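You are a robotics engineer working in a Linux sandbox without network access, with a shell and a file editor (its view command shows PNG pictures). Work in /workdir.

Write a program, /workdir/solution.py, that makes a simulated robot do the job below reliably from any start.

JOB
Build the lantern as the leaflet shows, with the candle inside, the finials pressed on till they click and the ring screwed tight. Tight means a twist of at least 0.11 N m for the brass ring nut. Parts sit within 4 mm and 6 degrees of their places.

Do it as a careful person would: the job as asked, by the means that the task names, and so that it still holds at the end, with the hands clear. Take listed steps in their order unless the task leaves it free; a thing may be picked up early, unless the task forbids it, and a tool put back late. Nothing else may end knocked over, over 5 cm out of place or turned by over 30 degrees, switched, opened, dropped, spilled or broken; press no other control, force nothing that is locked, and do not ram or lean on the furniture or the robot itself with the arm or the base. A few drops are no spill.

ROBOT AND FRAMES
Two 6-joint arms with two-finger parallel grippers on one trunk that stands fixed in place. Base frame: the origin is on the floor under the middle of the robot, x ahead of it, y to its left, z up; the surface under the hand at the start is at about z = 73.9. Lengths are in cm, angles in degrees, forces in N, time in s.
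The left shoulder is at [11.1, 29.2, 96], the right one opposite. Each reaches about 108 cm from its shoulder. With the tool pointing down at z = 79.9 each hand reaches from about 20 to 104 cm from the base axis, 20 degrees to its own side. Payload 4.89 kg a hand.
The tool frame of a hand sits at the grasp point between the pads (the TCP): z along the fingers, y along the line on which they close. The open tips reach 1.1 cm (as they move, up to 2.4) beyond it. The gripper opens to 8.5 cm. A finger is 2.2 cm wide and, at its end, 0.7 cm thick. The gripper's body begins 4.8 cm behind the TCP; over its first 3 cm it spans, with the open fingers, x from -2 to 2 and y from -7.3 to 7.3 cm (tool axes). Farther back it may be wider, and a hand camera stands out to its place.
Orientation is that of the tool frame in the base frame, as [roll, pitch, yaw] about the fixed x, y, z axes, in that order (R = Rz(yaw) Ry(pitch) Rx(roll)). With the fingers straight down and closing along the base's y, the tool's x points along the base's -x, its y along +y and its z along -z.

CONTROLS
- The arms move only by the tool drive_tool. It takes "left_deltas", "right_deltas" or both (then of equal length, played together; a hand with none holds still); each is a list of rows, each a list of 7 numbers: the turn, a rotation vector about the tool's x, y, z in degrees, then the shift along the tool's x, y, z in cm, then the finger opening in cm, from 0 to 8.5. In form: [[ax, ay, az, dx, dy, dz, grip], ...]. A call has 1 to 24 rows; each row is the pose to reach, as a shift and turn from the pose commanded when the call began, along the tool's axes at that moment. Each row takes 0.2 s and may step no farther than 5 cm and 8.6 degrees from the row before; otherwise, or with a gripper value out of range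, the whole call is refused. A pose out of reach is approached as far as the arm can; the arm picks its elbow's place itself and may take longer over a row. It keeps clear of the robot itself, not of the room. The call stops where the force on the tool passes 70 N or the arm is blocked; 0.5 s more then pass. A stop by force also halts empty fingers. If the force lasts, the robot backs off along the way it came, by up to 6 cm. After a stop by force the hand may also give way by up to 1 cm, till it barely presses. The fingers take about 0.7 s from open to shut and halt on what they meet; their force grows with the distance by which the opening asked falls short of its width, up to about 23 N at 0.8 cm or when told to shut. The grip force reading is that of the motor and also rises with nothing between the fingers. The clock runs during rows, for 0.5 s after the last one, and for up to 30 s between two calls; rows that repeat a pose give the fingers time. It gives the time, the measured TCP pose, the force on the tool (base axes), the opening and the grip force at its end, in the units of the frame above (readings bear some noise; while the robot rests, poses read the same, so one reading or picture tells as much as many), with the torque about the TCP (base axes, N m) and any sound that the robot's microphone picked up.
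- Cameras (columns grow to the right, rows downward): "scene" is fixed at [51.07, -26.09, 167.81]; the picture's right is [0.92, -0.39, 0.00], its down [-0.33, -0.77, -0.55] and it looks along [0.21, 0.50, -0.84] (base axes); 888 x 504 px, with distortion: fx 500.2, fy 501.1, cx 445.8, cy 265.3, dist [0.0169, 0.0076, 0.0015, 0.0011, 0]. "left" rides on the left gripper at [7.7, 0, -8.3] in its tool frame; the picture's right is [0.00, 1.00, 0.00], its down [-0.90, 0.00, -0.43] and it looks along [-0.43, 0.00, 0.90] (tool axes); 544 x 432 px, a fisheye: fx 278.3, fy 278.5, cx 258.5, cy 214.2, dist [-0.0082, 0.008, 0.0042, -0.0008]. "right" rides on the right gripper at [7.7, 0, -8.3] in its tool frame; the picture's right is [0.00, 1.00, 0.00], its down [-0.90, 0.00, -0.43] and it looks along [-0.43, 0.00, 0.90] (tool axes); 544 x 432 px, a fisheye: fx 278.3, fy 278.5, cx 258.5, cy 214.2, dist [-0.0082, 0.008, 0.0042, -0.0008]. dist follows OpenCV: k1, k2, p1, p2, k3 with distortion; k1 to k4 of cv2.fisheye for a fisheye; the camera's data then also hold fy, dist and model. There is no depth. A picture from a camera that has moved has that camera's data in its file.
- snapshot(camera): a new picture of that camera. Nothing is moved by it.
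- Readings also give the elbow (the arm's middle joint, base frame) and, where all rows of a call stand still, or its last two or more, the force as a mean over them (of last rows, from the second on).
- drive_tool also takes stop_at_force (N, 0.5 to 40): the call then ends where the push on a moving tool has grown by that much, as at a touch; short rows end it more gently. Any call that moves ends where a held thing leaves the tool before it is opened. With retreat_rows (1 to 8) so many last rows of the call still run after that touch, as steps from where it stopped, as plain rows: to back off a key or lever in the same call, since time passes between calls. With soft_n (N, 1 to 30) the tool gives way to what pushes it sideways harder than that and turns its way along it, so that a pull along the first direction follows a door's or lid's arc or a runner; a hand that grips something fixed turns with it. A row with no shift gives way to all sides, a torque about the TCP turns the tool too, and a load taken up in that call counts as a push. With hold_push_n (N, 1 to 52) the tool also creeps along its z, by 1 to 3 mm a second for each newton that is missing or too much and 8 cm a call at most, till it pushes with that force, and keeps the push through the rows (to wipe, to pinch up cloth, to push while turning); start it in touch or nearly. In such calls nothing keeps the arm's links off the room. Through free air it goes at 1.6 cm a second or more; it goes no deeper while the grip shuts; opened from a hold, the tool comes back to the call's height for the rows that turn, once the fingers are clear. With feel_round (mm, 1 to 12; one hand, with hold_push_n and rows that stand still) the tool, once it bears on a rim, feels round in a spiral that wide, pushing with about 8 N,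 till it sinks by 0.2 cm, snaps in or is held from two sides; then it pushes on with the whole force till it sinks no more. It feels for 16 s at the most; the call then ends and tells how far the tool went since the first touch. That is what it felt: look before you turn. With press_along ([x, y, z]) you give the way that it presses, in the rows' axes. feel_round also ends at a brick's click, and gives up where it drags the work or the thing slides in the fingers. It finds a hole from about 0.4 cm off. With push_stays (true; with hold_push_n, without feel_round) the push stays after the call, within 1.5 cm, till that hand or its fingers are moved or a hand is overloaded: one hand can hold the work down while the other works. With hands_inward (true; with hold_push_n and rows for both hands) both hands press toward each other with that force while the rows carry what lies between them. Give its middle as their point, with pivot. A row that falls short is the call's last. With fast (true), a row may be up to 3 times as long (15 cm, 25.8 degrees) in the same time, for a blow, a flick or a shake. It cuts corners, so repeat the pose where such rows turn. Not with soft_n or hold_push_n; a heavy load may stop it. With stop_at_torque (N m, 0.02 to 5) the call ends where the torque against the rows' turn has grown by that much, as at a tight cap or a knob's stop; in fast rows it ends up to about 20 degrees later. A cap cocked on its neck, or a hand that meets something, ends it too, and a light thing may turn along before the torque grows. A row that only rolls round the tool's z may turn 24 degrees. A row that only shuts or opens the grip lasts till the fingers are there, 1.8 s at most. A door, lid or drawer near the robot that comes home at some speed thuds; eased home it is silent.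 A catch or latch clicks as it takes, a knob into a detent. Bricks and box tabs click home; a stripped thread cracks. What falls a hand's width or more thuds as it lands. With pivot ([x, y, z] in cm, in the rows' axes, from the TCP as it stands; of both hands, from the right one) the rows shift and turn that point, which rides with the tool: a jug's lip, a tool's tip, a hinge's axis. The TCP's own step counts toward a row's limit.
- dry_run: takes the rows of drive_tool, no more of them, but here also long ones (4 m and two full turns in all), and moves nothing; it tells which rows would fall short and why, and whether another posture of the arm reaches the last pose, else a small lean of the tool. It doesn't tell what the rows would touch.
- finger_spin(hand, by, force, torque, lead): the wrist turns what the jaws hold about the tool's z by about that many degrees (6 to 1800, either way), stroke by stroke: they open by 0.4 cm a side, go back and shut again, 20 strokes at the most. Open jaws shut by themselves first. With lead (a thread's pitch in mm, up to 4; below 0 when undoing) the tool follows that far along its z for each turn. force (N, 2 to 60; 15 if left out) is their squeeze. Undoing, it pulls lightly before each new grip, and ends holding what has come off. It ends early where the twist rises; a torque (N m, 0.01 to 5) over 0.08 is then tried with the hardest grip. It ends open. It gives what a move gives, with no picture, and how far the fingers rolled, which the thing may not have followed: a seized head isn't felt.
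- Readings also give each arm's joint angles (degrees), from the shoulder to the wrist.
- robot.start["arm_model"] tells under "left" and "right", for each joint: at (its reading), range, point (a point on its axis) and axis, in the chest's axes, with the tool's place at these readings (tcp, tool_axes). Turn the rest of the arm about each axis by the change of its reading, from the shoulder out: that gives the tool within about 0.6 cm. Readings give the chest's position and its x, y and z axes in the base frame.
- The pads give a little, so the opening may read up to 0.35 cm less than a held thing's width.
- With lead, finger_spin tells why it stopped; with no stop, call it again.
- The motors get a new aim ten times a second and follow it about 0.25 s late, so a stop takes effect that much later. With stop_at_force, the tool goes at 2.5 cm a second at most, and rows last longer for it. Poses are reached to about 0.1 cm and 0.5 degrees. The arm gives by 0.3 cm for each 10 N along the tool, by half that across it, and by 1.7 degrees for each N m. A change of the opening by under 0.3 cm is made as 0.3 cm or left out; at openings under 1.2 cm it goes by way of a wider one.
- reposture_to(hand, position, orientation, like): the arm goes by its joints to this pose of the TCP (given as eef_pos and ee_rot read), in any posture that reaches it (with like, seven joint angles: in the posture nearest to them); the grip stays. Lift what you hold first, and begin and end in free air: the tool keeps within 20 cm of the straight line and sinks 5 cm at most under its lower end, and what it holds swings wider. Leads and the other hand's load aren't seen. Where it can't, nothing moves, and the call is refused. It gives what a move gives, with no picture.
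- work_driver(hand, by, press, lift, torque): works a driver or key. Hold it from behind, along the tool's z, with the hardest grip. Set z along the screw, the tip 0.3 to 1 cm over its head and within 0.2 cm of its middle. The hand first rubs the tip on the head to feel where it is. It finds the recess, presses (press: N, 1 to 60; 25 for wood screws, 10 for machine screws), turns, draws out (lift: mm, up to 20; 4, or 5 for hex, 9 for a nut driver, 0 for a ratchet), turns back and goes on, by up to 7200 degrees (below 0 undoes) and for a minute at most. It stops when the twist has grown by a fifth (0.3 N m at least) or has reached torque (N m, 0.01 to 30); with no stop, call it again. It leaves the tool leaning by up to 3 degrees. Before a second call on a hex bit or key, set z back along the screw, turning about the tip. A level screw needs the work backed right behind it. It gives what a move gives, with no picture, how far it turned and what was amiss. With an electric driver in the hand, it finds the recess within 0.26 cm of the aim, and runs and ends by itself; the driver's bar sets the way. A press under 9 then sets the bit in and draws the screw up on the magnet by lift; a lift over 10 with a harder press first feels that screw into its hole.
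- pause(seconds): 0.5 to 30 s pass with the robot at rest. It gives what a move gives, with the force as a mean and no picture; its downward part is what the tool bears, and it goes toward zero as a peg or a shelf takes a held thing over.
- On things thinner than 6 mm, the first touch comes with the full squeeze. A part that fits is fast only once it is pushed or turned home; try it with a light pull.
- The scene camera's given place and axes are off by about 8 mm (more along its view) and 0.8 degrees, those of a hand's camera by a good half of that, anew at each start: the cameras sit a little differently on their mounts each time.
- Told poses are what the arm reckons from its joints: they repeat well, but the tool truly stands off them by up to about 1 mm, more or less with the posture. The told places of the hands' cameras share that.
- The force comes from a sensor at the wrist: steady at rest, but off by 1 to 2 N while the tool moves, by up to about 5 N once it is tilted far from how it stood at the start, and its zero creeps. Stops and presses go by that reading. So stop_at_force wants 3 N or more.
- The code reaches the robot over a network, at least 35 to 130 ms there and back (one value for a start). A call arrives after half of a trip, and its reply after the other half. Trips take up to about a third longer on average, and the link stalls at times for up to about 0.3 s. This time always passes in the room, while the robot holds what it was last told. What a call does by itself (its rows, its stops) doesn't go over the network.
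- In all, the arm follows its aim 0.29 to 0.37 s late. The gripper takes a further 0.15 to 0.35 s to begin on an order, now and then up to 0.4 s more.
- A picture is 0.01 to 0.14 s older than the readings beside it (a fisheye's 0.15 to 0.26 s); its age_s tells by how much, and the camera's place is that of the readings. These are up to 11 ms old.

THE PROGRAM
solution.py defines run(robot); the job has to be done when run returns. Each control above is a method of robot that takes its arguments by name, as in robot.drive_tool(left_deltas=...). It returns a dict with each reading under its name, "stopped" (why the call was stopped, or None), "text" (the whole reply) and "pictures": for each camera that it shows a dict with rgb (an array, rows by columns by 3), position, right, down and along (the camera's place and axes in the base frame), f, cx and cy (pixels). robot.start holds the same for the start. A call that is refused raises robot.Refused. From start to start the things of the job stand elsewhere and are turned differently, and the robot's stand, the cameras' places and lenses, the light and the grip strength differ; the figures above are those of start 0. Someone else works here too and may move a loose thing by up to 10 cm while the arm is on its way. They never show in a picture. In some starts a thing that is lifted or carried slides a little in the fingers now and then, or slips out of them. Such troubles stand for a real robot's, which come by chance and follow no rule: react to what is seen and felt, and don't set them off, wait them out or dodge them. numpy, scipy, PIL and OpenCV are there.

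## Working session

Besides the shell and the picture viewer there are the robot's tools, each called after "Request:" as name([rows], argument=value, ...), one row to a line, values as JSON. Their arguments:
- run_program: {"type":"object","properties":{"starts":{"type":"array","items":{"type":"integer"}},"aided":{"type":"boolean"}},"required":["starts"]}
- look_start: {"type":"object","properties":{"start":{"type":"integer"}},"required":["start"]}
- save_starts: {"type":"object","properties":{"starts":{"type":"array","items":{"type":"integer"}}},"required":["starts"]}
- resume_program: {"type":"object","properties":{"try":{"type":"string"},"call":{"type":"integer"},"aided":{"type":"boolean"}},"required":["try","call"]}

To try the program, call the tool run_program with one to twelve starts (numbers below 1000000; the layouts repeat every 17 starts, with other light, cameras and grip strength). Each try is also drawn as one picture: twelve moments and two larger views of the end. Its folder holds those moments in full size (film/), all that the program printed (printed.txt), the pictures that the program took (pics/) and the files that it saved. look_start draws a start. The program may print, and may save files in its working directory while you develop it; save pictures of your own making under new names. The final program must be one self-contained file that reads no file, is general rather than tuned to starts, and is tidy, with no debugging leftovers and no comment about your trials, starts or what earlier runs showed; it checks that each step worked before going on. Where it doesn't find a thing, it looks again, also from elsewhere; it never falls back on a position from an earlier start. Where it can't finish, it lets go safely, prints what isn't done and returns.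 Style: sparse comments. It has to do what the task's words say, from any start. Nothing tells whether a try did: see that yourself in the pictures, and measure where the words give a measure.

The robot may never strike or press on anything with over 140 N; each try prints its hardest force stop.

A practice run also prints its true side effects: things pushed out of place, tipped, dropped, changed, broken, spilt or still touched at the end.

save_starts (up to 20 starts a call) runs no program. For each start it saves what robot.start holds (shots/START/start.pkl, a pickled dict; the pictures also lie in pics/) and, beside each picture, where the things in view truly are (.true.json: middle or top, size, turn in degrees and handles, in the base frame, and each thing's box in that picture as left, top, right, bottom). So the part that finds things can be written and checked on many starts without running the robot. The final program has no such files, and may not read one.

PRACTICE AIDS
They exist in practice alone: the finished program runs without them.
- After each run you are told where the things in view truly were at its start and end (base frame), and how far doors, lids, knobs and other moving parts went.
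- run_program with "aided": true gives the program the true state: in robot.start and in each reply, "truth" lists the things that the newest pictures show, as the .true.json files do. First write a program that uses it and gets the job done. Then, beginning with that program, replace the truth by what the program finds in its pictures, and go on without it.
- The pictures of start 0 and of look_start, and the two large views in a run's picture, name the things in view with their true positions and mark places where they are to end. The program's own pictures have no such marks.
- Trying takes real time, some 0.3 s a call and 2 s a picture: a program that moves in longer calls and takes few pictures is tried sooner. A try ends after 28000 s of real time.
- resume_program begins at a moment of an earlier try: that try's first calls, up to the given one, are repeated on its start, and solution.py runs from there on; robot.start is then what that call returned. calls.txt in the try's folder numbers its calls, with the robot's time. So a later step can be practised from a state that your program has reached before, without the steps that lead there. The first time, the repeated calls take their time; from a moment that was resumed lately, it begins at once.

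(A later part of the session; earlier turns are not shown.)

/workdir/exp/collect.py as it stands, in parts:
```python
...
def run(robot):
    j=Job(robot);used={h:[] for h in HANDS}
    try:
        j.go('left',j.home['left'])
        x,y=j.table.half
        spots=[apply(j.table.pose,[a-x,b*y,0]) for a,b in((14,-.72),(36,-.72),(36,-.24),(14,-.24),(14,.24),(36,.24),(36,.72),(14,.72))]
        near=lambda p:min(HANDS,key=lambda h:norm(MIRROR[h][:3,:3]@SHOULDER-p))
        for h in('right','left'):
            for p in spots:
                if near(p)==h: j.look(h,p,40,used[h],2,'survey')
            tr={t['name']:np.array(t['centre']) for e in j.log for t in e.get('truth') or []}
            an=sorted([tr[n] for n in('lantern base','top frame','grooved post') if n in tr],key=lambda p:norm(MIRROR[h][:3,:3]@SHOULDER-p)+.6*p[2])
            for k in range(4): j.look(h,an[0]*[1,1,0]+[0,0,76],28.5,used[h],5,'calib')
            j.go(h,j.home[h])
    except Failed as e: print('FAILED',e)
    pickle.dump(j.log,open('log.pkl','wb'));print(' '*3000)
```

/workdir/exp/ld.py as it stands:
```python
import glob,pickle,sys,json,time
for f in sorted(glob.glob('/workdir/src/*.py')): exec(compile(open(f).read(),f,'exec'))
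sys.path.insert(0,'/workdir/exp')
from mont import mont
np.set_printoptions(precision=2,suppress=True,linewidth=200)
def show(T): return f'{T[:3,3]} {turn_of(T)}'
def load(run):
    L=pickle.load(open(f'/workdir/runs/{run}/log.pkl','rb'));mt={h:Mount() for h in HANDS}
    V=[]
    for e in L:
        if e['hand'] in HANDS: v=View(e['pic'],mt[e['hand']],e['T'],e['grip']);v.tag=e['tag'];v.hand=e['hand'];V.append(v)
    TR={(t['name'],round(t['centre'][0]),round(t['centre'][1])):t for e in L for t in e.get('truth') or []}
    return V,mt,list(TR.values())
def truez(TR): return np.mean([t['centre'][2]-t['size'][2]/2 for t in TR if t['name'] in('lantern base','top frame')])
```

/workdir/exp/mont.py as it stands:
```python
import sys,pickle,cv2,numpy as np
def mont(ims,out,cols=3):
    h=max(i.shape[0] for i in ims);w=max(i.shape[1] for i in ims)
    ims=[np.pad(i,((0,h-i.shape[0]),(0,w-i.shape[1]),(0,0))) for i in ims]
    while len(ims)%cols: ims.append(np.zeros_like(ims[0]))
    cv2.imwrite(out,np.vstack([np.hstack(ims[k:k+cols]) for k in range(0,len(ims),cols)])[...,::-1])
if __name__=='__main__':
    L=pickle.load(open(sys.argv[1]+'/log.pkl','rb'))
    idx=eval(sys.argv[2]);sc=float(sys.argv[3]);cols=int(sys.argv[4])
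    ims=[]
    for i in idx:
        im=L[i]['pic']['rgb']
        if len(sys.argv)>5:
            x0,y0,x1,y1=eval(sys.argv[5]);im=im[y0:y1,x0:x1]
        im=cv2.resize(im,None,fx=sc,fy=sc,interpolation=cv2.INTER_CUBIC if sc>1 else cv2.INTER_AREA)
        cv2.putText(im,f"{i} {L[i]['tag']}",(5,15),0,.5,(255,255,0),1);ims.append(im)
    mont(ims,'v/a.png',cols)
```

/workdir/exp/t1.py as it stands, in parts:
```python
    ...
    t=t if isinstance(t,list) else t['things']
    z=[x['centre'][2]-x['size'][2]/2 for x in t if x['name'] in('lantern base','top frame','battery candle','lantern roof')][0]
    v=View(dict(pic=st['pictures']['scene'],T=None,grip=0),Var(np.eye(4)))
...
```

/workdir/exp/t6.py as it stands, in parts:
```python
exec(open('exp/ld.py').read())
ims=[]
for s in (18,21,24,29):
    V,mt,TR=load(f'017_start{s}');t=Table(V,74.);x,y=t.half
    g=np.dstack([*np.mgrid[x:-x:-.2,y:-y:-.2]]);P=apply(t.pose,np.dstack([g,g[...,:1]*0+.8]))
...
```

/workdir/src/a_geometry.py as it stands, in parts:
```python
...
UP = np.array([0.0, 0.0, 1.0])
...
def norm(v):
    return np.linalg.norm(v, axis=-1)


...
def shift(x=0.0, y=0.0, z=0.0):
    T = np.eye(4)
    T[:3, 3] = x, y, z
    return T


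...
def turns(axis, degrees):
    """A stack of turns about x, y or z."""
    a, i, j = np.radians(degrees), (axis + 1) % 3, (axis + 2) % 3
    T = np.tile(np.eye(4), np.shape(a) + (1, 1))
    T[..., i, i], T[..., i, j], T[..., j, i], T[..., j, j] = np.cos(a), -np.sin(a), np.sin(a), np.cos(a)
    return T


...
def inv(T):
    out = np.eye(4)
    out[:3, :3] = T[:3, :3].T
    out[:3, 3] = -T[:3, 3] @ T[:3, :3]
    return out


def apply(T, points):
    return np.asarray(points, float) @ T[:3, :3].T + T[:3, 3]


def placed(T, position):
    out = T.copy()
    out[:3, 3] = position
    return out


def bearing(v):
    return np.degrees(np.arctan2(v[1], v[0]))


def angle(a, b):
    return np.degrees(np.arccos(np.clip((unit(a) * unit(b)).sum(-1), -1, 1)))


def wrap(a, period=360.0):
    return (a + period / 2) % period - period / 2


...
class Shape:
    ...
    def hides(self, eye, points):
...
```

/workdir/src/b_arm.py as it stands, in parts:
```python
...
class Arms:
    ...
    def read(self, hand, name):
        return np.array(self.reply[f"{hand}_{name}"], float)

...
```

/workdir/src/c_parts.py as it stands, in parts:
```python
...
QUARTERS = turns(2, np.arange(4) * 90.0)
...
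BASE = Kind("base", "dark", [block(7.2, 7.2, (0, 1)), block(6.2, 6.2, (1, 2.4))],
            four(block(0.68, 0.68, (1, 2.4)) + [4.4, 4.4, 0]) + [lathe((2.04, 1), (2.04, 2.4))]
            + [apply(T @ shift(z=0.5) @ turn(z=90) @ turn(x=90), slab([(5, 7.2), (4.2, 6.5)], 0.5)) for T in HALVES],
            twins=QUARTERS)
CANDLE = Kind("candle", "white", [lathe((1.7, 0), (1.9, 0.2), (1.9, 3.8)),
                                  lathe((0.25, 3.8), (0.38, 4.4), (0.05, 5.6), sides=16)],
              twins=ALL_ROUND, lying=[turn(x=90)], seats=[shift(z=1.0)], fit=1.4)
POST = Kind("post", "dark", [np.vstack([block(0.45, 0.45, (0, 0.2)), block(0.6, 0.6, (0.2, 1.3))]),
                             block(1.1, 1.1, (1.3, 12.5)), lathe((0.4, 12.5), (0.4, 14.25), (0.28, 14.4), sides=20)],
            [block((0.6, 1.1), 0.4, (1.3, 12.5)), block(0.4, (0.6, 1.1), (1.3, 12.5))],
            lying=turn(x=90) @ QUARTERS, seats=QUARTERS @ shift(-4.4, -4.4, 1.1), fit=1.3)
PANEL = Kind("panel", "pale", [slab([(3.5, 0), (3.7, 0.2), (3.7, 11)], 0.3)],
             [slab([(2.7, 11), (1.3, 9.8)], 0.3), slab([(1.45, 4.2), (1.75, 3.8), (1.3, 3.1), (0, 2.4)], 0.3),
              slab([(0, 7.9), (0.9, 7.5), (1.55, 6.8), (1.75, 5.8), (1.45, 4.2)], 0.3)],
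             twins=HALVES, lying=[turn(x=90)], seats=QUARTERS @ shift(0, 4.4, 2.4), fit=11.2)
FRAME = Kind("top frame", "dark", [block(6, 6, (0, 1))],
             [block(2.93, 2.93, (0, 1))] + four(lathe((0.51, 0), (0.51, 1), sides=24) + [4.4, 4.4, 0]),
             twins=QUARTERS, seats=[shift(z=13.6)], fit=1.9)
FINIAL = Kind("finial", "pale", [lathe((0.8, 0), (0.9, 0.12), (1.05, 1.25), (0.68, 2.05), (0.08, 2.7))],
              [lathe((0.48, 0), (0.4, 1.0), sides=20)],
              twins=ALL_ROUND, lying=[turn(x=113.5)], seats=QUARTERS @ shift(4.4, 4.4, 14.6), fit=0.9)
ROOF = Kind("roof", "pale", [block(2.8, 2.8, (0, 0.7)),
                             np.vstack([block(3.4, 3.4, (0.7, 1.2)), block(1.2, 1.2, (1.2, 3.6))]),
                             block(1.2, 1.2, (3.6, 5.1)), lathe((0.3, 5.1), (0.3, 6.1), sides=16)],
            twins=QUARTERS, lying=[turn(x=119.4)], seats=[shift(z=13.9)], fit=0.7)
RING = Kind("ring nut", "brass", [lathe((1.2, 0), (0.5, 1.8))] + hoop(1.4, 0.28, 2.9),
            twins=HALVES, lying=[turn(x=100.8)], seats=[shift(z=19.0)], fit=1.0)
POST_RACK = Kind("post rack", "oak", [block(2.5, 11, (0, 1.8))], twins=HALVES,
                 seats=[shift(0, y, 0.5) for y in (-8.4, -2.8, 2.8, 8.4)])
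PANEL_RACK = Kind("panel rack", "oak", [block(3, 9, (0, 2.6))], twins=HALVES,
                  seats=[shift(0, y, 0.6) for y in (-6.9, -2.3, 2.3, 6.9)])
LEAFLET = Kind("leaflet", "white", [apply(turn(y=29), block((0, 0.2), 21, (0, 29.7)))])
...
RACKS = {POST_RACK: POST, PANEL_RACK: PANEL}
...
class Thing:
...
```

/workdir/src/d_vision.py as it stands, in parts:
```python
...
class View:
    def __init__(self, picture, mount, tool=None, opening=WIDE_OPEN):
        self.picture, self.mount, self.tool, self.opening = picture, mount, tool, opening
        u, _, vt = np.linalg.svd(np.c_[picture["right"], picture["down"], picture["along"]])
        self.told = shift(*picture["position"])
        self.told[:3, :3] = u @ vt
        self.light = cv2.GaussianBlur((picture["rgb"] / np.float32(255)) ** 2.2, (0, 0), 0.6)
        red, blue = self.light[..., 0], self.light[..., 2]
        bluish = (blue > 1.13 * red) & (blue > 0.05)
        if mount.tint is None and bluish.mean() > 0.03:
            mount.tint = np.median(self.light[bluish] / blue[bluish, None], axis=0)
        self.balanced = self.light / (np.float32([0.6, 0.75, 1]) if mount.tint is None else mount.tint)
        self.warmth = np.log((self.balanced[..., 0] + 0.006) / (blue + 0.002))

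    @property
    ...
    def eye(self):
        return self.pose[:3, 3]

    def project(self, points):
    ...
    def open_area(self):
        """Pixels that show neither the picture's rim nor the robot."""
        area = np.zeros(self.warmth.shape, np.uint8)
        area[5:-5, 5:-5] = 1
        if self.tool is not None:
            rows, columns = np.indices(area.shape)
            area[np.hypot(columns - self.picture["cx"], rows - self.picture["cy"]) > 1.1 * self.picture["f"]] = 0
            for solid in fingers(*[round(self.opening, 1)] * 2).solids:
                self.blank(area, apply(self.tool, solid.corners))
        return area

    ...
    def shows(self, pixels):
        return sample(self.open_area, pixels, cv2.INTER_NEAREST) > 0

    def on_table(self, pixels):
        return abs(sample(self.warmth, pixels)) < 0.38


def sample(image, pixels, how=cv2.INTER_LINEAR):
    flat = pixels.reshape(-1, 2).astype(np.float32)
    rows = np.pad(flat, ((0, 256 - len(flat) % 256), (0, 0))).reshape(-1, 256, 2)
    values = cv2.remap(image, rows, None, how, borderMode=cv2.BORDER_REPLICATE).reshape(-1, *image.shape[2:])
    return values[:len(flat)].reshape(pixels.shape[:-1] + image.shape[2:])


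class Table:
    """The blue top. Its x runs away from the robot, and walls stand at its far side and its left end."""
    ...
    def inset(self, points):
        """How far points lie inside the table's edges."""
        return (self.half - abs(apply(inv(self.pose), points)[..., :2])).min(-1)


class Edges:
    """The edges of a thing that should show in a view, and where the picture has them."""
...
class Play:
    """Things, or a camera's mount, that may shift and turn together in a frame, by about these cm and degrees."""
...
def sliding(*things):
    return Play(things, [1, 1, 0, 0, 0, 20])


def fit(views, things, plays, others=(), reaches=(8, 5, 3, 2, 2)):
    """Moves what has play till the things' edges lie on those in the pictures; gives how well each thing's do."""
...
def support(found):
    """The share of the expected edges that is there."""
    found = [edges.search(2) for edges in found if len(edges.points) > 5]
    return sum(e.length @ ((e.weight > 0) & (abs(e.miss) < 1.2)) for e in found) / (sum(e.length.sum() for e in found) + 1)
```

```bash
cd /workdir && python3 - <<'E'
s=open('src/d_vision.py').read()
s=s.replace('''        self.warmth = np.log((self.balanced[..., 0] + 0.006) / (blue + 0.002))
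''','''        self.bare = (abs(np.log((self.balanced[..., 0] + 0.006) / (blue + 0.002))) < 0.4).astype(np.uint8)
''').replace('self.warmth.shape','self.bare.shape')
s=s.replace('''        return abs(sample(self.warmth, pixels)) < 0.38
''','''        return sample(self.bare, pixels, cv2.INTER_NEAREST) > 0

    def silhouette(self, things):
        mask = np.zeros_like(self.bare)
        for thing in things:
            mask |= paint(mask.shape, thing.kind, lambda corners: self.project(apply(thing.pose, corners)))
        return mask


def paint(size, kind, project):
    mask, through = np.zeros(size, np.uint8), kind.shape.cuts if kind in (FRAME, PANEL) else []
    for piece in kind.shape.solids + through:
        hull = cv2.convexHull((project(piece.corners) * 16).astype(np.int32))
        cv2.fillConvexPoly(mask, hull, int(piece not in through), shift=4)
    return mask
''')
open('src/d_vision.py','w').write(s)
E
cat > src/e_chart.py <<'E'


class Spot:
    """The best views of a place, to try guesses at what stands there."""

    def __init__(self, views, place, others):
        def worth(view):
            hidden = any(other.hides(view.eye, place[None])[0] for other in others)
            return norm(view.eye - place) + angle(view.eye - place, UP) / 2 + 100 * hidden

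        self.views = sorted((view for view in views if view.shows(view.project(place))), key=worth)[:5]
        self.free = [view.open_area & ~view.silhouette(others) for view in self.views]

    def judge(self, thing):
        """Overlap of its silhouette with what is not table there, the share of it that is filled, and the hue."""
        both = either = expected = 1e-3
        colours = [np.ones((1, 3))]
        for view, free in zip(self.views, self.free):
            drawn, rim = view.silhouette([thing]), 2 * int(view.picture["f"] / norm(view.eye - thing.centre)) + 1
            seen = cv2.dilate(drawn, np.ones((rim, rim), np.uint8)) & free & ~view.bare
            both += cv2.countNonZero(seen & drawn)
            either += cv2.countNonZero(seen | drawn & free) + 1
            expected += cv2.countNonZero(drawn & free) + 1
            colours.append(view.balanced[cv2.erode(seen & drawn, np.ones((2, 2), np.uint8)) > 0])
        colours = np.vstack(colours) + 0.002
        return both / either, both / expected, np.median(np.log(colours[:, :2] / colours[:, 1:]), axis=0)


class Chart:
    """The table from above: where no view sees the blue top."""
    CELL = 0.25

    def __init__(self, views, table):
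        self.views, self.table, (x, y) = views, table, table.half
        cells = np.dstack(np.mgrid[-x:x:self.CELL, -y:y:self.CELL])
        self.points = apply(table.pose, np.pad(cells, ((0, 0), (0, 0), (0, 1))))
        seen, covered = 1e-3, 0
        for view in views:
            pixels = view.project(self.points + 0.7 * UP)
            weight = view.shows(pixels) * np.clip((58 - angle(view.eye - self.points, UP)) / 15, 0, 1)
            seen, covered = seen + weight, covered + weight * ~view.on_table(pixels)
        self.covered = ((covered / seen) ** 3 * (table.inset(self.points) > 0.6)).astype(np.float32)

    @staticmethod
    @functools.cache
    def stencils(kind, rest):
        shape, pose = kind.shape, kind.rests[rest]
        half = int((shape.radius + 1.5) / Chart.CELL)
        cells = np.dstack([*np.mgrid[-half:half + 1, -half:half + 1] * Chart.CELL, np.zeros((2 * half + 1,) * 2)])
        yaws = np.arange(0, 360 if rest else 360 / len(kind.twins), 3.0 if shape.radius > 6 else 15.0)
        out = []
        for T in turns(2, yaws) @ shift(*-apply(pose, shape.centre)[:2]) @ pose:
            mask = paint(cells.shape[:2], kind, lambda corners: apply(T, corners)[:, 1::-1] / Chart.CELL + half)
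            band = abs(ndimage.distance_transform_edt(1 - mask) - 2.5) < 2
            if kind is LEAFLET:
                mask, band = (part * (apply(inv(T), cells)[..., 0] < 6) for part in (mask, band))
            if kind is not LEAFLET or T[0, 0] > 0.7:
                out.append((T, (mask / mask.sum() - band / band.sum()).astype(np.float32)))
        return out

    def guesses(self, kind, rest=0, window=np.s_[:, :]):
        """For each turn the place where such a thing fits best, the best of them first."""
        found = []
        for T, stencil in self.stencils(kind, rest):
            merit = cv2.filter2D(self.covered[window], -1, stencil, borderType=cv2.BORDER_CONSTANT)
            at = np.unravel_index(merit.argmax(), merit.shape)
            found.append((merit[at], Thing(kind, placed(self.table.pose, self.points[window][at]) @ T)))
        return [thing for merit, thing in sorted(found, key=lambda pair: -pair[0]) if merit > 0.3]

    def explain(self, thing):
        if thing.kind is LEAFLET:
            x, y, _ = np.moveaxis(apply(inv(thing.pose), self.points), -1, 0)
            self.covered[(x > -0.7) & (abs(y) < 21.7 + 0.1 * x)] = 0
        else:
            T = shift(*self.table.half) @ inv(self.table.pose) @ thing.pose
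            mask = paint(self.covered.shape, thing.kind, lambda corners: apply(T, corners)[:, 1::-1] / self.CELL)
            self.covered[ndimage.binary_dilation(mask, iterations=2)] = 0

    def patches(self):
        """Windows round what is still unexplained, with their middles, the largest first."""
        labels, count = ndimage.label(ndimage.gaussian_filter(self.covered, 2) > 0.3)
        sizes = ndimage.sum(self.covered, labels, range(1, count + 1)) * self.CELL ** 2
        windows = ndimage.find_objects(labels)
        return [(tuple(slice(max(s.start - 10, 0), s.stop + 10) for s in windows[k]), self.points[labels == k + 1].mean(0))
                for k in np.argsort(-sizes) if sizes[k] > 1.2]
E
cat > exp/t7.py <<'E'
exec(open('exp/ld.py').read())
NM={BASE:'lantern base',FRAME:'top frame',ROOF:'lantern roof',CANDLE:'battery candle',FINIAL:'pointed finial',POST:'grooved post',PANEL:'lantern panel'}
def near(t,TR):
    c=[x for x in TR if x['name']==NM.get(t.kind)]
    return min(c,key=lambda x:norm(x['centre']-t.centre)) if c else None
def err(t,TR):
    x=near(t,TR);return f"{t.centre-x['centre']} {wrap(bearing(t.pose[:3,0])-x['yaw'],90):.1f}" if x else ''
OUT={}
for s in eval(sys.argv[1]):
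    V,mt,TR=load(f'017_start{s}');t0=time.time();t=Table(V,74.);ch=Chart(V,t);T={}
    for k in(LEAFLET,BASE,POST_RACK,PANEL_RACK,FRAME):
        T[k]=ch.guesses(k)[0];ch.explain(T[k])
    G={k:[T[k]]+[Thing(p,T[k].pose@S) for S in k.seats] for k,p in RACKS.items()}
    an=[T[BASE],T[FRAME]]+G[POST_RACK]+G[PANEL_RACK];allt=an+[T[LEAFLET]]
    pl=[sliding(a) for a in an[:2]]+[sliding(*g) for g in G.values()]+[Play([m],[.6]*6,np.eye(4)) for m in mt.values()]+[Play(allt+[t],[0,0,2,0,0,0],np.eye(4))]
    fit(V,an[:3],pl,allt,(10,7,5,3))
    b=T[BASE];b.pose=max((b.pose@Q for Q in QUARTERS[:2]),key=lambda P:support([Edges(v,Thing(BASE,P),allt[1:]) for v in V]))
    fit(V,G[PANEL_RACK],pl[3:4],allt,(6,4,3));q=fit(V,an,pl,allt,(3,2,2,2))
    print('START',s,np.round(q,2),round(t.height-truez(TR),2),[err(a,TR) for a in an[:2]+an[3:4]+an[-1:]],round(time.time()-t0,1))
    t=Table(V,t.height);ch=Chart(V,t)
    for a in allt: ch.explain(a)
    for w,p in ch.patches():
        sp=Spot(V,p+UP,allt);R=[]
        for k in(ROOF,CANDLE,RING,FINIAL):
            for r in range(len(k.rests)):
                c=[(sp.judge(g),g) for g in ch.guesses(k,r,w)[:6]]
                if c: j,g=max(c,key=lambda c:c[0][0]);R.append((round(j[0],2),k.name,r,j[2],g))
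        R.sort(key=lambda r:-r[0])
        if R: print('  ',R[0][:4],err(R[0][4],TR)[:20],[r[:3] for r in R[1:2]]);allt.append(R[0][4])
    OUT[s]=dict(mt={h:m.pose for h,m in mt.items()},table=(t.pose,t.half),things=[(a.kind.name,a.pose) for a in allt])
    print(round(time.time()-t0,1))
pickle.dump(OUT,open('exp/found.pkl','wb'))
E
python3 exp/t7.py "(17,18,20,21,22,23,24,26,27,28,29)"
```

```text
START 17 [0.9  0.96 0.96 0.76 0.84 0.77 0.71 0.91 0.91 0.92 0.89 0.89] -0.02 ['[-0.02  0.03 -0.02] -0.3', '[ 0.06 -0.04 -0.02] 0.1', '[ 0.03  0.01 -0.02] -0.0', '[-0.03  0.02 -0.02] -0.5'] 4.3
   (0.92, 'roof', 0, array([0.55, 0.98])) [-0.03 -0.2  -0.07]  [(0.79, 'roof', 1)]
   (0.92, 'candle', 0, array([0.37, 0.53])) [-0.1  -0.02 -0.02]  [(0.82, 'candle', 1)]
   (0.72, 'ring nut', 1, array([0.57, 1.1 ]))  [(0.59, 'finial', 1)]
   (0.35, 'candle', 0, array([0.4 , 0.57])) [ 26.5  -11.55  -0.0 [(0.33, 'candle', 1)]
   (0.75, 'finial', 1, array([0.54, 0.9 ])) [0.12 0.09 0.  ] 5.0 [(0.71, 'ring nut', 0)]
   (0.73, 'finial', 1, array([0.59, 1.  ])) [ 0.05 -0.01  0.  ]  [(0.63, 'ring nut', 0)]
   (0.76, 'finial', 1, array([0.57, 0.97])) [-0.09 -0.29  0.  ]  [(0.69, 'ring nut', 0)]
   (0.75, 'finial', 1, array([0.55, 0.88])) [ 0.   -0.11  0.  ]  [(0.67, 'ring nut', 0)]
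   (0.35, 'ring nut', 1, array([0.49, 0.68]))  [(0.33, 'finial', 0)]
   (0.45, 'ring nut', 0, array([0.5 , 0.73]))  [(0.38, 'finial', 1)]
6.4
START 18 [0.91 0.89 0.94 0.71 0.83 0.85 0.8  0.87 0.92 0.9  0.9  0.86] -0.07 ['[-0.15  0.03 -0.07] -0.4', '[-0.12 -0.01 -0.07] -0.4', '[-0.08 -0.05 -0.07] -0.1', '[-0.1  -0.01 -0.07] 0.1'] 2.4
   (0.88, 'roof', 0, array([0.55, 1.  ])) [-0.13 -0.24 -0.02]  [(0.78, 'roof', 1)]
   (0.6, 'candle', 1, array([0.4 , 0.61])) [ 1.78  1.03 -0.97]  [(0.5, 'roof', 0)]
   (0.02, 'roof', 1, array([0., 0.])) [64.04 51.26 -1.02]  [(0.0, 'roof', 0)]
   (0.07, 'ring nut', 0, array([0.36, 0.34]))  [(0.07, 'ring nut', 1)]
   (0.75, 'ring nut', 1, array([0.61, 1.26]))  [(0.57, 'ring nut', 0)]
   (0.75, 'finial', 1, array([0.56, 0.95])) [-0.21  0.1   0.05]  [(0.72, 'ring nut', 0)]
   (0.74, 'finial', 1, array([0.54, 0.96])) [-0.11 -0.04  0.05]  [(0.64, 'ring nut', 0)]
   (0.77, 'finial', 1, array([0.56, 0.93])) [-0.08 -0.13  0.05]  [(0.64, 'ring nut', 0)]
   (0.2, 'finial', 1, array([0.46, 0.36])) [2.66 7.64 0.05] -44 [(0.15, 'finial', 0)]
   (0.74, 'finial', 1, array([0.54, 0.95])) [-0.21  0.06  0.05]  [(0.62, 'finial', 0)]
4.2
START 20 [0.69 0.88 0.42 0.35 0.35 0.32 0.46 0.86 0.77 0.85 0.88 0.88] 0.11 ['[0.14 0.05 0.11] 0.3', '[ 0.04 -0.05  0.11] 0.0', '[ 0.36 -0.09  0.11] -0.8', '[ 0.05 -0.01  0.11] 0.4'] 4.1
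   (0.88, 'roof', 0, array([0.56, 0.97])) [-0.06 -0.1   0.06]  [(0.74, 'roof', 1)]
   (0.65, 'candle', 1, array([0.28, 0.35])) [ 0.05  0.54 -0.89]  [(0.64, 'candle', 0)]
   (0.34, 'ring nut', 0, array([0.31, 0.62]))  [(0.34, 'finial', 1)]
   (0.77, 'ring nut', 1, array([0.6 , 1.23]))  [(0.6, 'finial', 0)]
   (0.33, 'ring nut', 0, array([0.42, 0.68]))  [(0.33, 'finial', 1)]
   (0.37, 'finial', 1, array([0.39, 0.57])) [ 11.65 -48.67   0.1 [(0.36, 'ring nut', 0)]
   (0.46, 'candle', 0, array([0.32, 0.6 ])) [42.4  17.16  0.01]  [(0.37, 'ring nut', 1)]
   (0.52, 'finial', 1, array([0.56, 0.87])) [ 0.89 -0.35  0.13]  [(0.51, 'finial', 0)]
   (0.54, 'finial', 1, array([0.56, 0.99])) [0.33 0.14 0.13] 6.5 [(0.51, 'ring nut', 0)]
   (0.48, 'ring nut', 0, array([0.61, 1.1 ]))  [(0.47, 'finial', 1)]
   (0.45, 'ring nut', 0, array([0.55, 0.96]))  [(0.43, 'finial', 1)]
   (0.23, 'finial', 0, array([0.53, 0.69])) [ 11.8  -37.42   0.5 [(0.23, 'finial', 1)]
   (0.31, 'finial', 1, array([0.31, 0.62])) [-14.39  24.77   0.1 [(0.29, 'finial', 0)]
6.4
START 21 [0.9  0.96 0.92 0.61 0.54 0.46 0.82 0.9  0.93 0.9  0.88 0.88] -0.03 ['[ 0.11  0.02 -0.03] -0.5', '[ 0.04  0.01 -0.03] -0.1', '[ 0.18  0.03 -0.03] -0.1', '[ 0.05 -0.06 -0.03] 0.3'] 4.3
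   (0.92, 'roof', 0, array([0.54, 0.98])) [-0.01 -0.06  0.02]  [(0.77, 'roof', 1)]
   (0.87, 'candle', 0, array([0.38, 0.55])) [ 0.13 -0.12 -0.03]  [(0.8, 'candle', 1)]
   (0.75, 'ring nut', 1, array([0.64, 1.15]))  [(0.57, 'finial', 1)]
   (0.72, 'finial', 1, array([0.52, 0.89])) [ 0.19 -0.    0.09]  [(0.64, 'finial', 0)]
   (0.71, 'finial', 1, array([0.59, 0.99])) [ 0.13 -0.52  0.09]  [(0.64, 'finial', 0)]
   (0.74, 'finial', 1, array([0.54, 0.89])) [-0.15  0.02  0.09]  [(0.64, 'finial', 0)]
   (0.75, 'finial', 1, array([0.58, 1.02])) [ 0.26 -0.12  0.09]  [(0.65, 'ring nut', 0)]
   (0.23, 'finial', 0, array([0.55, 0.98])) [ 18.55 -41.06   0.5 [(0.18, 'finial', 1)]
6.2
START 22 [0.93 0.96 0.96 0.61 0.53 0.53 0.83 0.88 0.88 0.86 0.87 0.9 ] 0.02 ['[ 0.09 -0.06  0.02] -0.1', '[ 0.03 -0.01  0.02] 0.5', '[-0.02  0.04  0.02] 0.4', '[ 0.05 -0.04  0.02] -0.4'] 4.1
   (0.9, 'roof', 0, array([0.51, 0.94])) [ 0.01 -0.12  0.07]  [(0.73, 'roof', 1)]
   (0.51, 'candle', 0, array([0.37, 0.48])) [34.26 46.95  0.02]  [(0.48, 'candle', 1)]
   (0.93, 'candle', 0, array([0.39, 0.39])) [-0.04  0.05  0.02]  [(0.8, 'candle', 1)]
   (0.8, 'ring nut', 1, array([0.63, 1.25]))  [(0.59, 'finial', 0)]
   (0.8, 'finial', 1, array([0.51, 0.92])) [-0.09 -0.07  0.14]  [(0.7, 'finial', 0)]
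   (0.77, 'finial', 1, array([0.54, 0.95])) [ 0.02 -0.1   0.14]  [(0.66, 'finial', 0)]
   (0.76, 'finial', 1, array([0.55, 0.91])) [-0.02  0.09  0.14]  [(0.67, 'ring nut', 0)]
   (0.8, 'finial', 1, array([0.52, 0.94])) [-0.   -0.16  0.14]  [(0.72, 'finial', 0)]
6.0
START 23 [0.92 0.97 0.97 0.7  0.85 0.81 0.81 0.59 0.56 0.57 0.58 0.56] 0.11 ['[0.01 0.05 0.11] 0.3', '[ 0.09 -0.03  0.11] 0.0', '[ 0.02 -0.03  0.11] 0.3', '[ 0.11 -0.49  0.11] -0.5'] 4.3
   (0.85, 'roof', 0, array([0.54, 0.97])) [ 0.25 -0.09  0.06]  [(0.73, 'roof', 1)]
   (0.93, 'candle', 0, array([0.34, 0.57])) [0.11 0.04 0.11] 12. [(0.81, 'candle', 1)]
   (0.4, 'ring nut', 0, array([0.35, 0.44]))  [(0.38, 'finial', 1)]
   (0.76, 'ring nut', 1, array([0.58, 1.24]))  [(0.61, 'finial', 0)]
   (0.79, 'finial', 1, array([0.59, 0.99])) [ 0.02 -0.08  0.13]  [(0.68, 'finial', 0)]
   (0.8, 'finial', 1, array([0.53, 0.92])) [0.07 0.13 0.13] 29. [(0.71, 'finial', 0)]
   (0.83, 'finial', 1, array([0.5 , 0.87])) [0.1  0.14 0.13] 13. [(0.75, 'finial', 0)]
   (0.83, 'finial', 1, array([0.52, 0.95])) [-0.04  0.02  0.13]  [(0.69, 'finial', 0)]
   (0.32, 'ring nut', 0, array([0.32, 0.56]))  [(0.3, 'finial', 1)]
6.3
START 24 [0.95 0.98 0.96 0.78 0.77 0.77 0.77 0.94 0.9  0.91 0.92 0.93] 0.01 ['[-0.01 -0.06  0.01] -0.0', '[0.02 0.01 0.01] 0.4', '[ 0.06 -0.07  0.01] -0.2', '[-0.05 -0.04  0.01] 0.3'] 4.2
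   (0.91, 'roof', 0, array([0.57, 0.96])) [-0.04 -0.06 -0.04]  [(0.76, 'roof', 1)]
   (0.9, 'candle', 0, array([0.32, 0.46])) [-0.1  -0.16 -0.09]  [(0.81, 'candle', 1)]
   (0.74, 'ring nut', 1, array([0.65, 1.34]))  [(0.56, 'finial', 1)]
   (0.67, 'finial', 1, array([0.64, 1.08])) [ 0.18 -0.05  0.03]  [(0.62, 'finial', 0)]
   (0.77, 'finial', 1, array([0.54, 0.89])) [-0.05 -0.    0.03]  [(0.67, 'finial', 0)]
   (0.73, 'finial', 1, array([0.57, 0.92])) [0.11 0.   0.03] -17 [(0.66, 'finial', 0)]
   (0.79, 'finial', 1, array([0.54, 0.95])) [-0.39 -0.51  0.03]  [(0.76, 'finial', 0)]
   (0.25, 'finial', 0, array([0.41, 0.62])) [ 22.48 -29.76   0.4 [(0.25, 'finial', 1)]
   (0.21, 'finial', 0, array([0.37, 0.6 ])) [ 21.11 -35.23   0.4 [(0.21, 'finial', 1)]
6.3
START 26 [0.95 0.98 0.96 0.66 0.75 0.6  0.83 0.91 0.92 0.92 0.93 0.92] 0.01 ['[-0.03 -0.03  0.01] 0.3', '[-0.05 -0.08  0.01] 0.4', '[ 0.02 -0.07  0.01] -0.2', '[-0.06 -0.03  0.01] 0.1'] 4.3
   (0.91, 'roof', 0, array([0.53, 0.93])) [ 0.13 -0.16 -0.04]  [(0.8, 'roof', 1)]
   (0.96, 'candle', 0, array([0.4 , 0.41])) [ 0.02 -0.02  0.01]  [(0.84, 'candle', 1)]
   (0.8, 'ring nut', 1, array([0.61, 1.16]))  [(0.58, 'finial', 0)]
   (0.79, 'finial', 1, array([0.56, 0.92])) [-0.02 -0.13  0.03]  [(0.66, 'finial', 0)]
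   (0.77, 'finial', 1, array([0.55, 0.9 ])) [-0.08  0.16  0.03]  [(0.67, 'finial', 0)]
   (0.77, 'finial', 1, array([0.55, 0.97])) [0.   0.05 0.03] 19. [(0.68, 'finial', 0)]
   (0.82, 'finial', 1, array([0.56, 0.96])) [0.03 0.01 0.03] -27 [(0.7, 'finial', 0)]
   (0.4, 'finial', 1, array([0.42, 0.49])) [ 14.41 -34.42   0.0 [(0.39, 'ring nut', 0)]
   (0.33, 'ring nut', 0, array([0.42, 0.62]))  [(0.26, 'finial', 1)]
   (0.35, 'finial', 1, array([0.43, 0.61])) [ 15.59 -29.28   0.0 [(0.31, 'finial', 0)]
6.5
START 27 [0.95 0.97 0.8  0.52 0.34 0.33 0.28 0.9  0.95 0.94 0.92 0.92] 0.09 ['[0.05 0.08 0.09] -0.3', '[0.08 0.09 0.09] -0.4', '[-0.4   1.46  0.09] 0.4', '[0.05 0.09 0.09] 0.1'] 4.3
   (0.88, 'roof', 0, array([0.56, 1.  ])) [ 0.06 -0.17  0.04]  [(0.76, 'roof', 1)]
   (0.62, 'roof', 0, array([0.3 , 0.37])) [45.85 82.44  0.04]  [(0.37, 'roof', 1)]
   (0.89, 'candle', 0, array([0.29, 0.5 ])) [0.21 0.04 0.09] 31. [(0.79, 'candle', 1)]
   (0.78, 'ring nut', 1, array([0.57, 1.17]))  [(0.6, 'finial', 1)]
   (0.61, 'candle', 1, array([0.69, 0.9 ])) [26.54 11.33 -0.81]  [(0.58, 'ring nut', 1)]
   (0.8, 'finial', 1, array([0.53, 0.94])) [-0.13  0.12  0.11]  [(0.7, 'finial', 0)]
   (0.8, 'finial', 1, array([0.51, 0.9 ])) [-0.01  0.04  0.11]  [(0.72, 'finial', 0)]
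   (0.84, 'finial', 1, array([0.53, 0.93])) [0.07 0.07 0.11] -24 [(0.71, 'finial', 0)]
   (0.81, 'finial', 1, array([0.56, 1.03])) [ 0.15 -0.12  0.11]  [(0.75, 'finial', 0)]
   (0.33, 'finial', 1, array([0.36, 0.57])) [ 28.9  -14.06   0.1 [(0.31, 'ring nut', 0)]
   (0.42, 'ring nut', 0, array([0.51, 0.84]))  [(0.4, 'finial', 1)]
   (0.15, 'finial', 1, array([0.4 , 0.65])) [ 29.41 -14.54   0.1 [(0.11, 'finial', 0)]
6.9
START 28 [0.94 0.98 0.98 0.75 0.86 0.78 0.79 0.94 0.93 0.89 0.92 0.91] -0.03 ['[-0.04  0.03 -0.03] -0.1', '[-0.    0.07 -0.03] -0.5', '[ 0.03  0.07 -0.03] -0.3', '[ 0.01  0.01 -0.03] 0.1'] 4.2
   (0.94, 'roof', 0, array([0.55, 0.99])) [ 0.03  0.1  -0.08]  [(0.76, 'roof', 1)]
   (0.91, 'candle', 0, array([0.27, 0.4 ])) [-0.11  0.01 -0.03]  [(0.81, 'candle', 1)]
   (0.74, 'ring nut', 1, array([0.63, 1.31]))  [(0.57, 'ring nut', 0)]
   (0.75, 'finial', 1, array([0.59, 1.04])) [-0.04  0.06  0.09]  [(0.65, 'finial', 0)]
   (0.79, 'finial', 1, array([0.55, 0.94])) [ 0.13 -0.11  0.09]  [(0.7, 'ring nut', 0)]
   (0.8, 'finial', 1, array([0.51, 0.9 ])) [ 0.01 -0.07  0.09]  [(0.66, 'ring nut', 0)]
   (0.79, 'finial', 1, array([0.55, 1.01])) [0.07 0.08 0.09] 26. [(0.7, 'ring nut', 0)]
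   (0.35, 'ring nut', 1, array([0.54, 0.92]))  [(0.35, 'finial', 1)]
   (0.24, 'ring nut', 1, array([0.39, 0.61]))  [(0.23, 'ring nut', 0)]
   (0.3, 'finial', 1, array([0.36, 0.58])) [ 13.83 -34.82   0.0 [(0.28, 'finial', 0)]
6.6
START 29 [0.9  0.95 0.98 0.58 0.67 0.52 0.84 0.84 0.91 0.92 0.92 0.91] 0.02 ['[-0.07 -0.05  0.02] -0.4', '[-0.15 -0.01  0.02] 0.1', '[-0.07  0.08  0.02] -0.4', '[-0.14  0.02  0.02] 0.2'] 4.2
   (0.92, 'roof', 0, array([0.53, 0.94])) [-0.16  0.03 -0.03]  [(0.73, 'roof', 1)]
   (0.92, 'candle', 0, array([0.35, 0.51])) [-0.05  0.01  0.02]  [(0.81, 'candle', 1)]
   (0.75, 'ring nut', 1, array([0.65, 1.33]))  [(0.6, 'finial', 1)]
   (0.05, 'ring nut', 1, array([0., 0.]))  [(0.05, 'finial', 0)]
   (0.71, 'finial', 1, array([0.6 , 1.05])) [-0.06  0.1   0.04]  [(0.62, 'finial', 0)]
   (0.76, 'finial', 1, array([0.58, 1.02])) [-0.05  0.02  0.04]  [(0.67, 'finial', 0)]
   (0.75, 'finial', 1, array([0.56, 0.95])) [-0.08  0.09  0.04]  [(0.66, 'finial', 0)]
   (0.75, 'finial', 1, array([0.56, 0.95])) [-0.13  0.15  0.04]  [(0.63, 'ring nut', 0)]
   (0.28, 'finial', 1, array([0.36, 0.48])) [ 34.01 -20.48   0.0 []
   (0.24, 'finial', 1, array([0.5 , 0.78])) [ 22.86 -19.15   0.0 [(0.23, 'finial', 0)]
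   (0.23, 'finial', 1, array([0.49, 0.79])) [ 25.27 -23.97   0.0 []
6.5
```

```bash
cd /workdir && python3 exp/mont.py runs/017_start20 "list(range(3,19))" 0.7 4; grep left runs/017_start20/printed.txt
```

```text
survey left [70. 22. 74.] [ -8.  13.  94. 112.  76.  53.] 13.0 35.6 [0.07 0.38]
survey left [92. 23. 74.] [ -2.  34.  65. 112.  82. 149.] 6.0 39.2 [0.07 0.39]
survey left [92. 49. 74.] [-10.  32.  69. 115.  95. 169.] 9.0 41.4 [0.06 0.15]
survey left [70. 48. 74.] [-11.  37.  53.  79. 100. 110.] 23.0 44.7 [0.08 0.27]
calib left [87. 32. 76.] [  5.  48.  51. 106. 104.   4.] 21.0 49.8 [0.05 0.17]
calib left [87. 32. 76.] [  0.  34.  78. 128.  90. -90.] 17.0 54.8 [0.08 0.54]
calib left [87. 32. 76.] [-11.  30.  93. 146.  71. -37.] 39.0 58.5 [0.03 0.57]
calib left [87. 32. 76.] [  -5.   33.   80.  126.   82. -124.] 17.0 62.9 [0.07 0.1 ]
```

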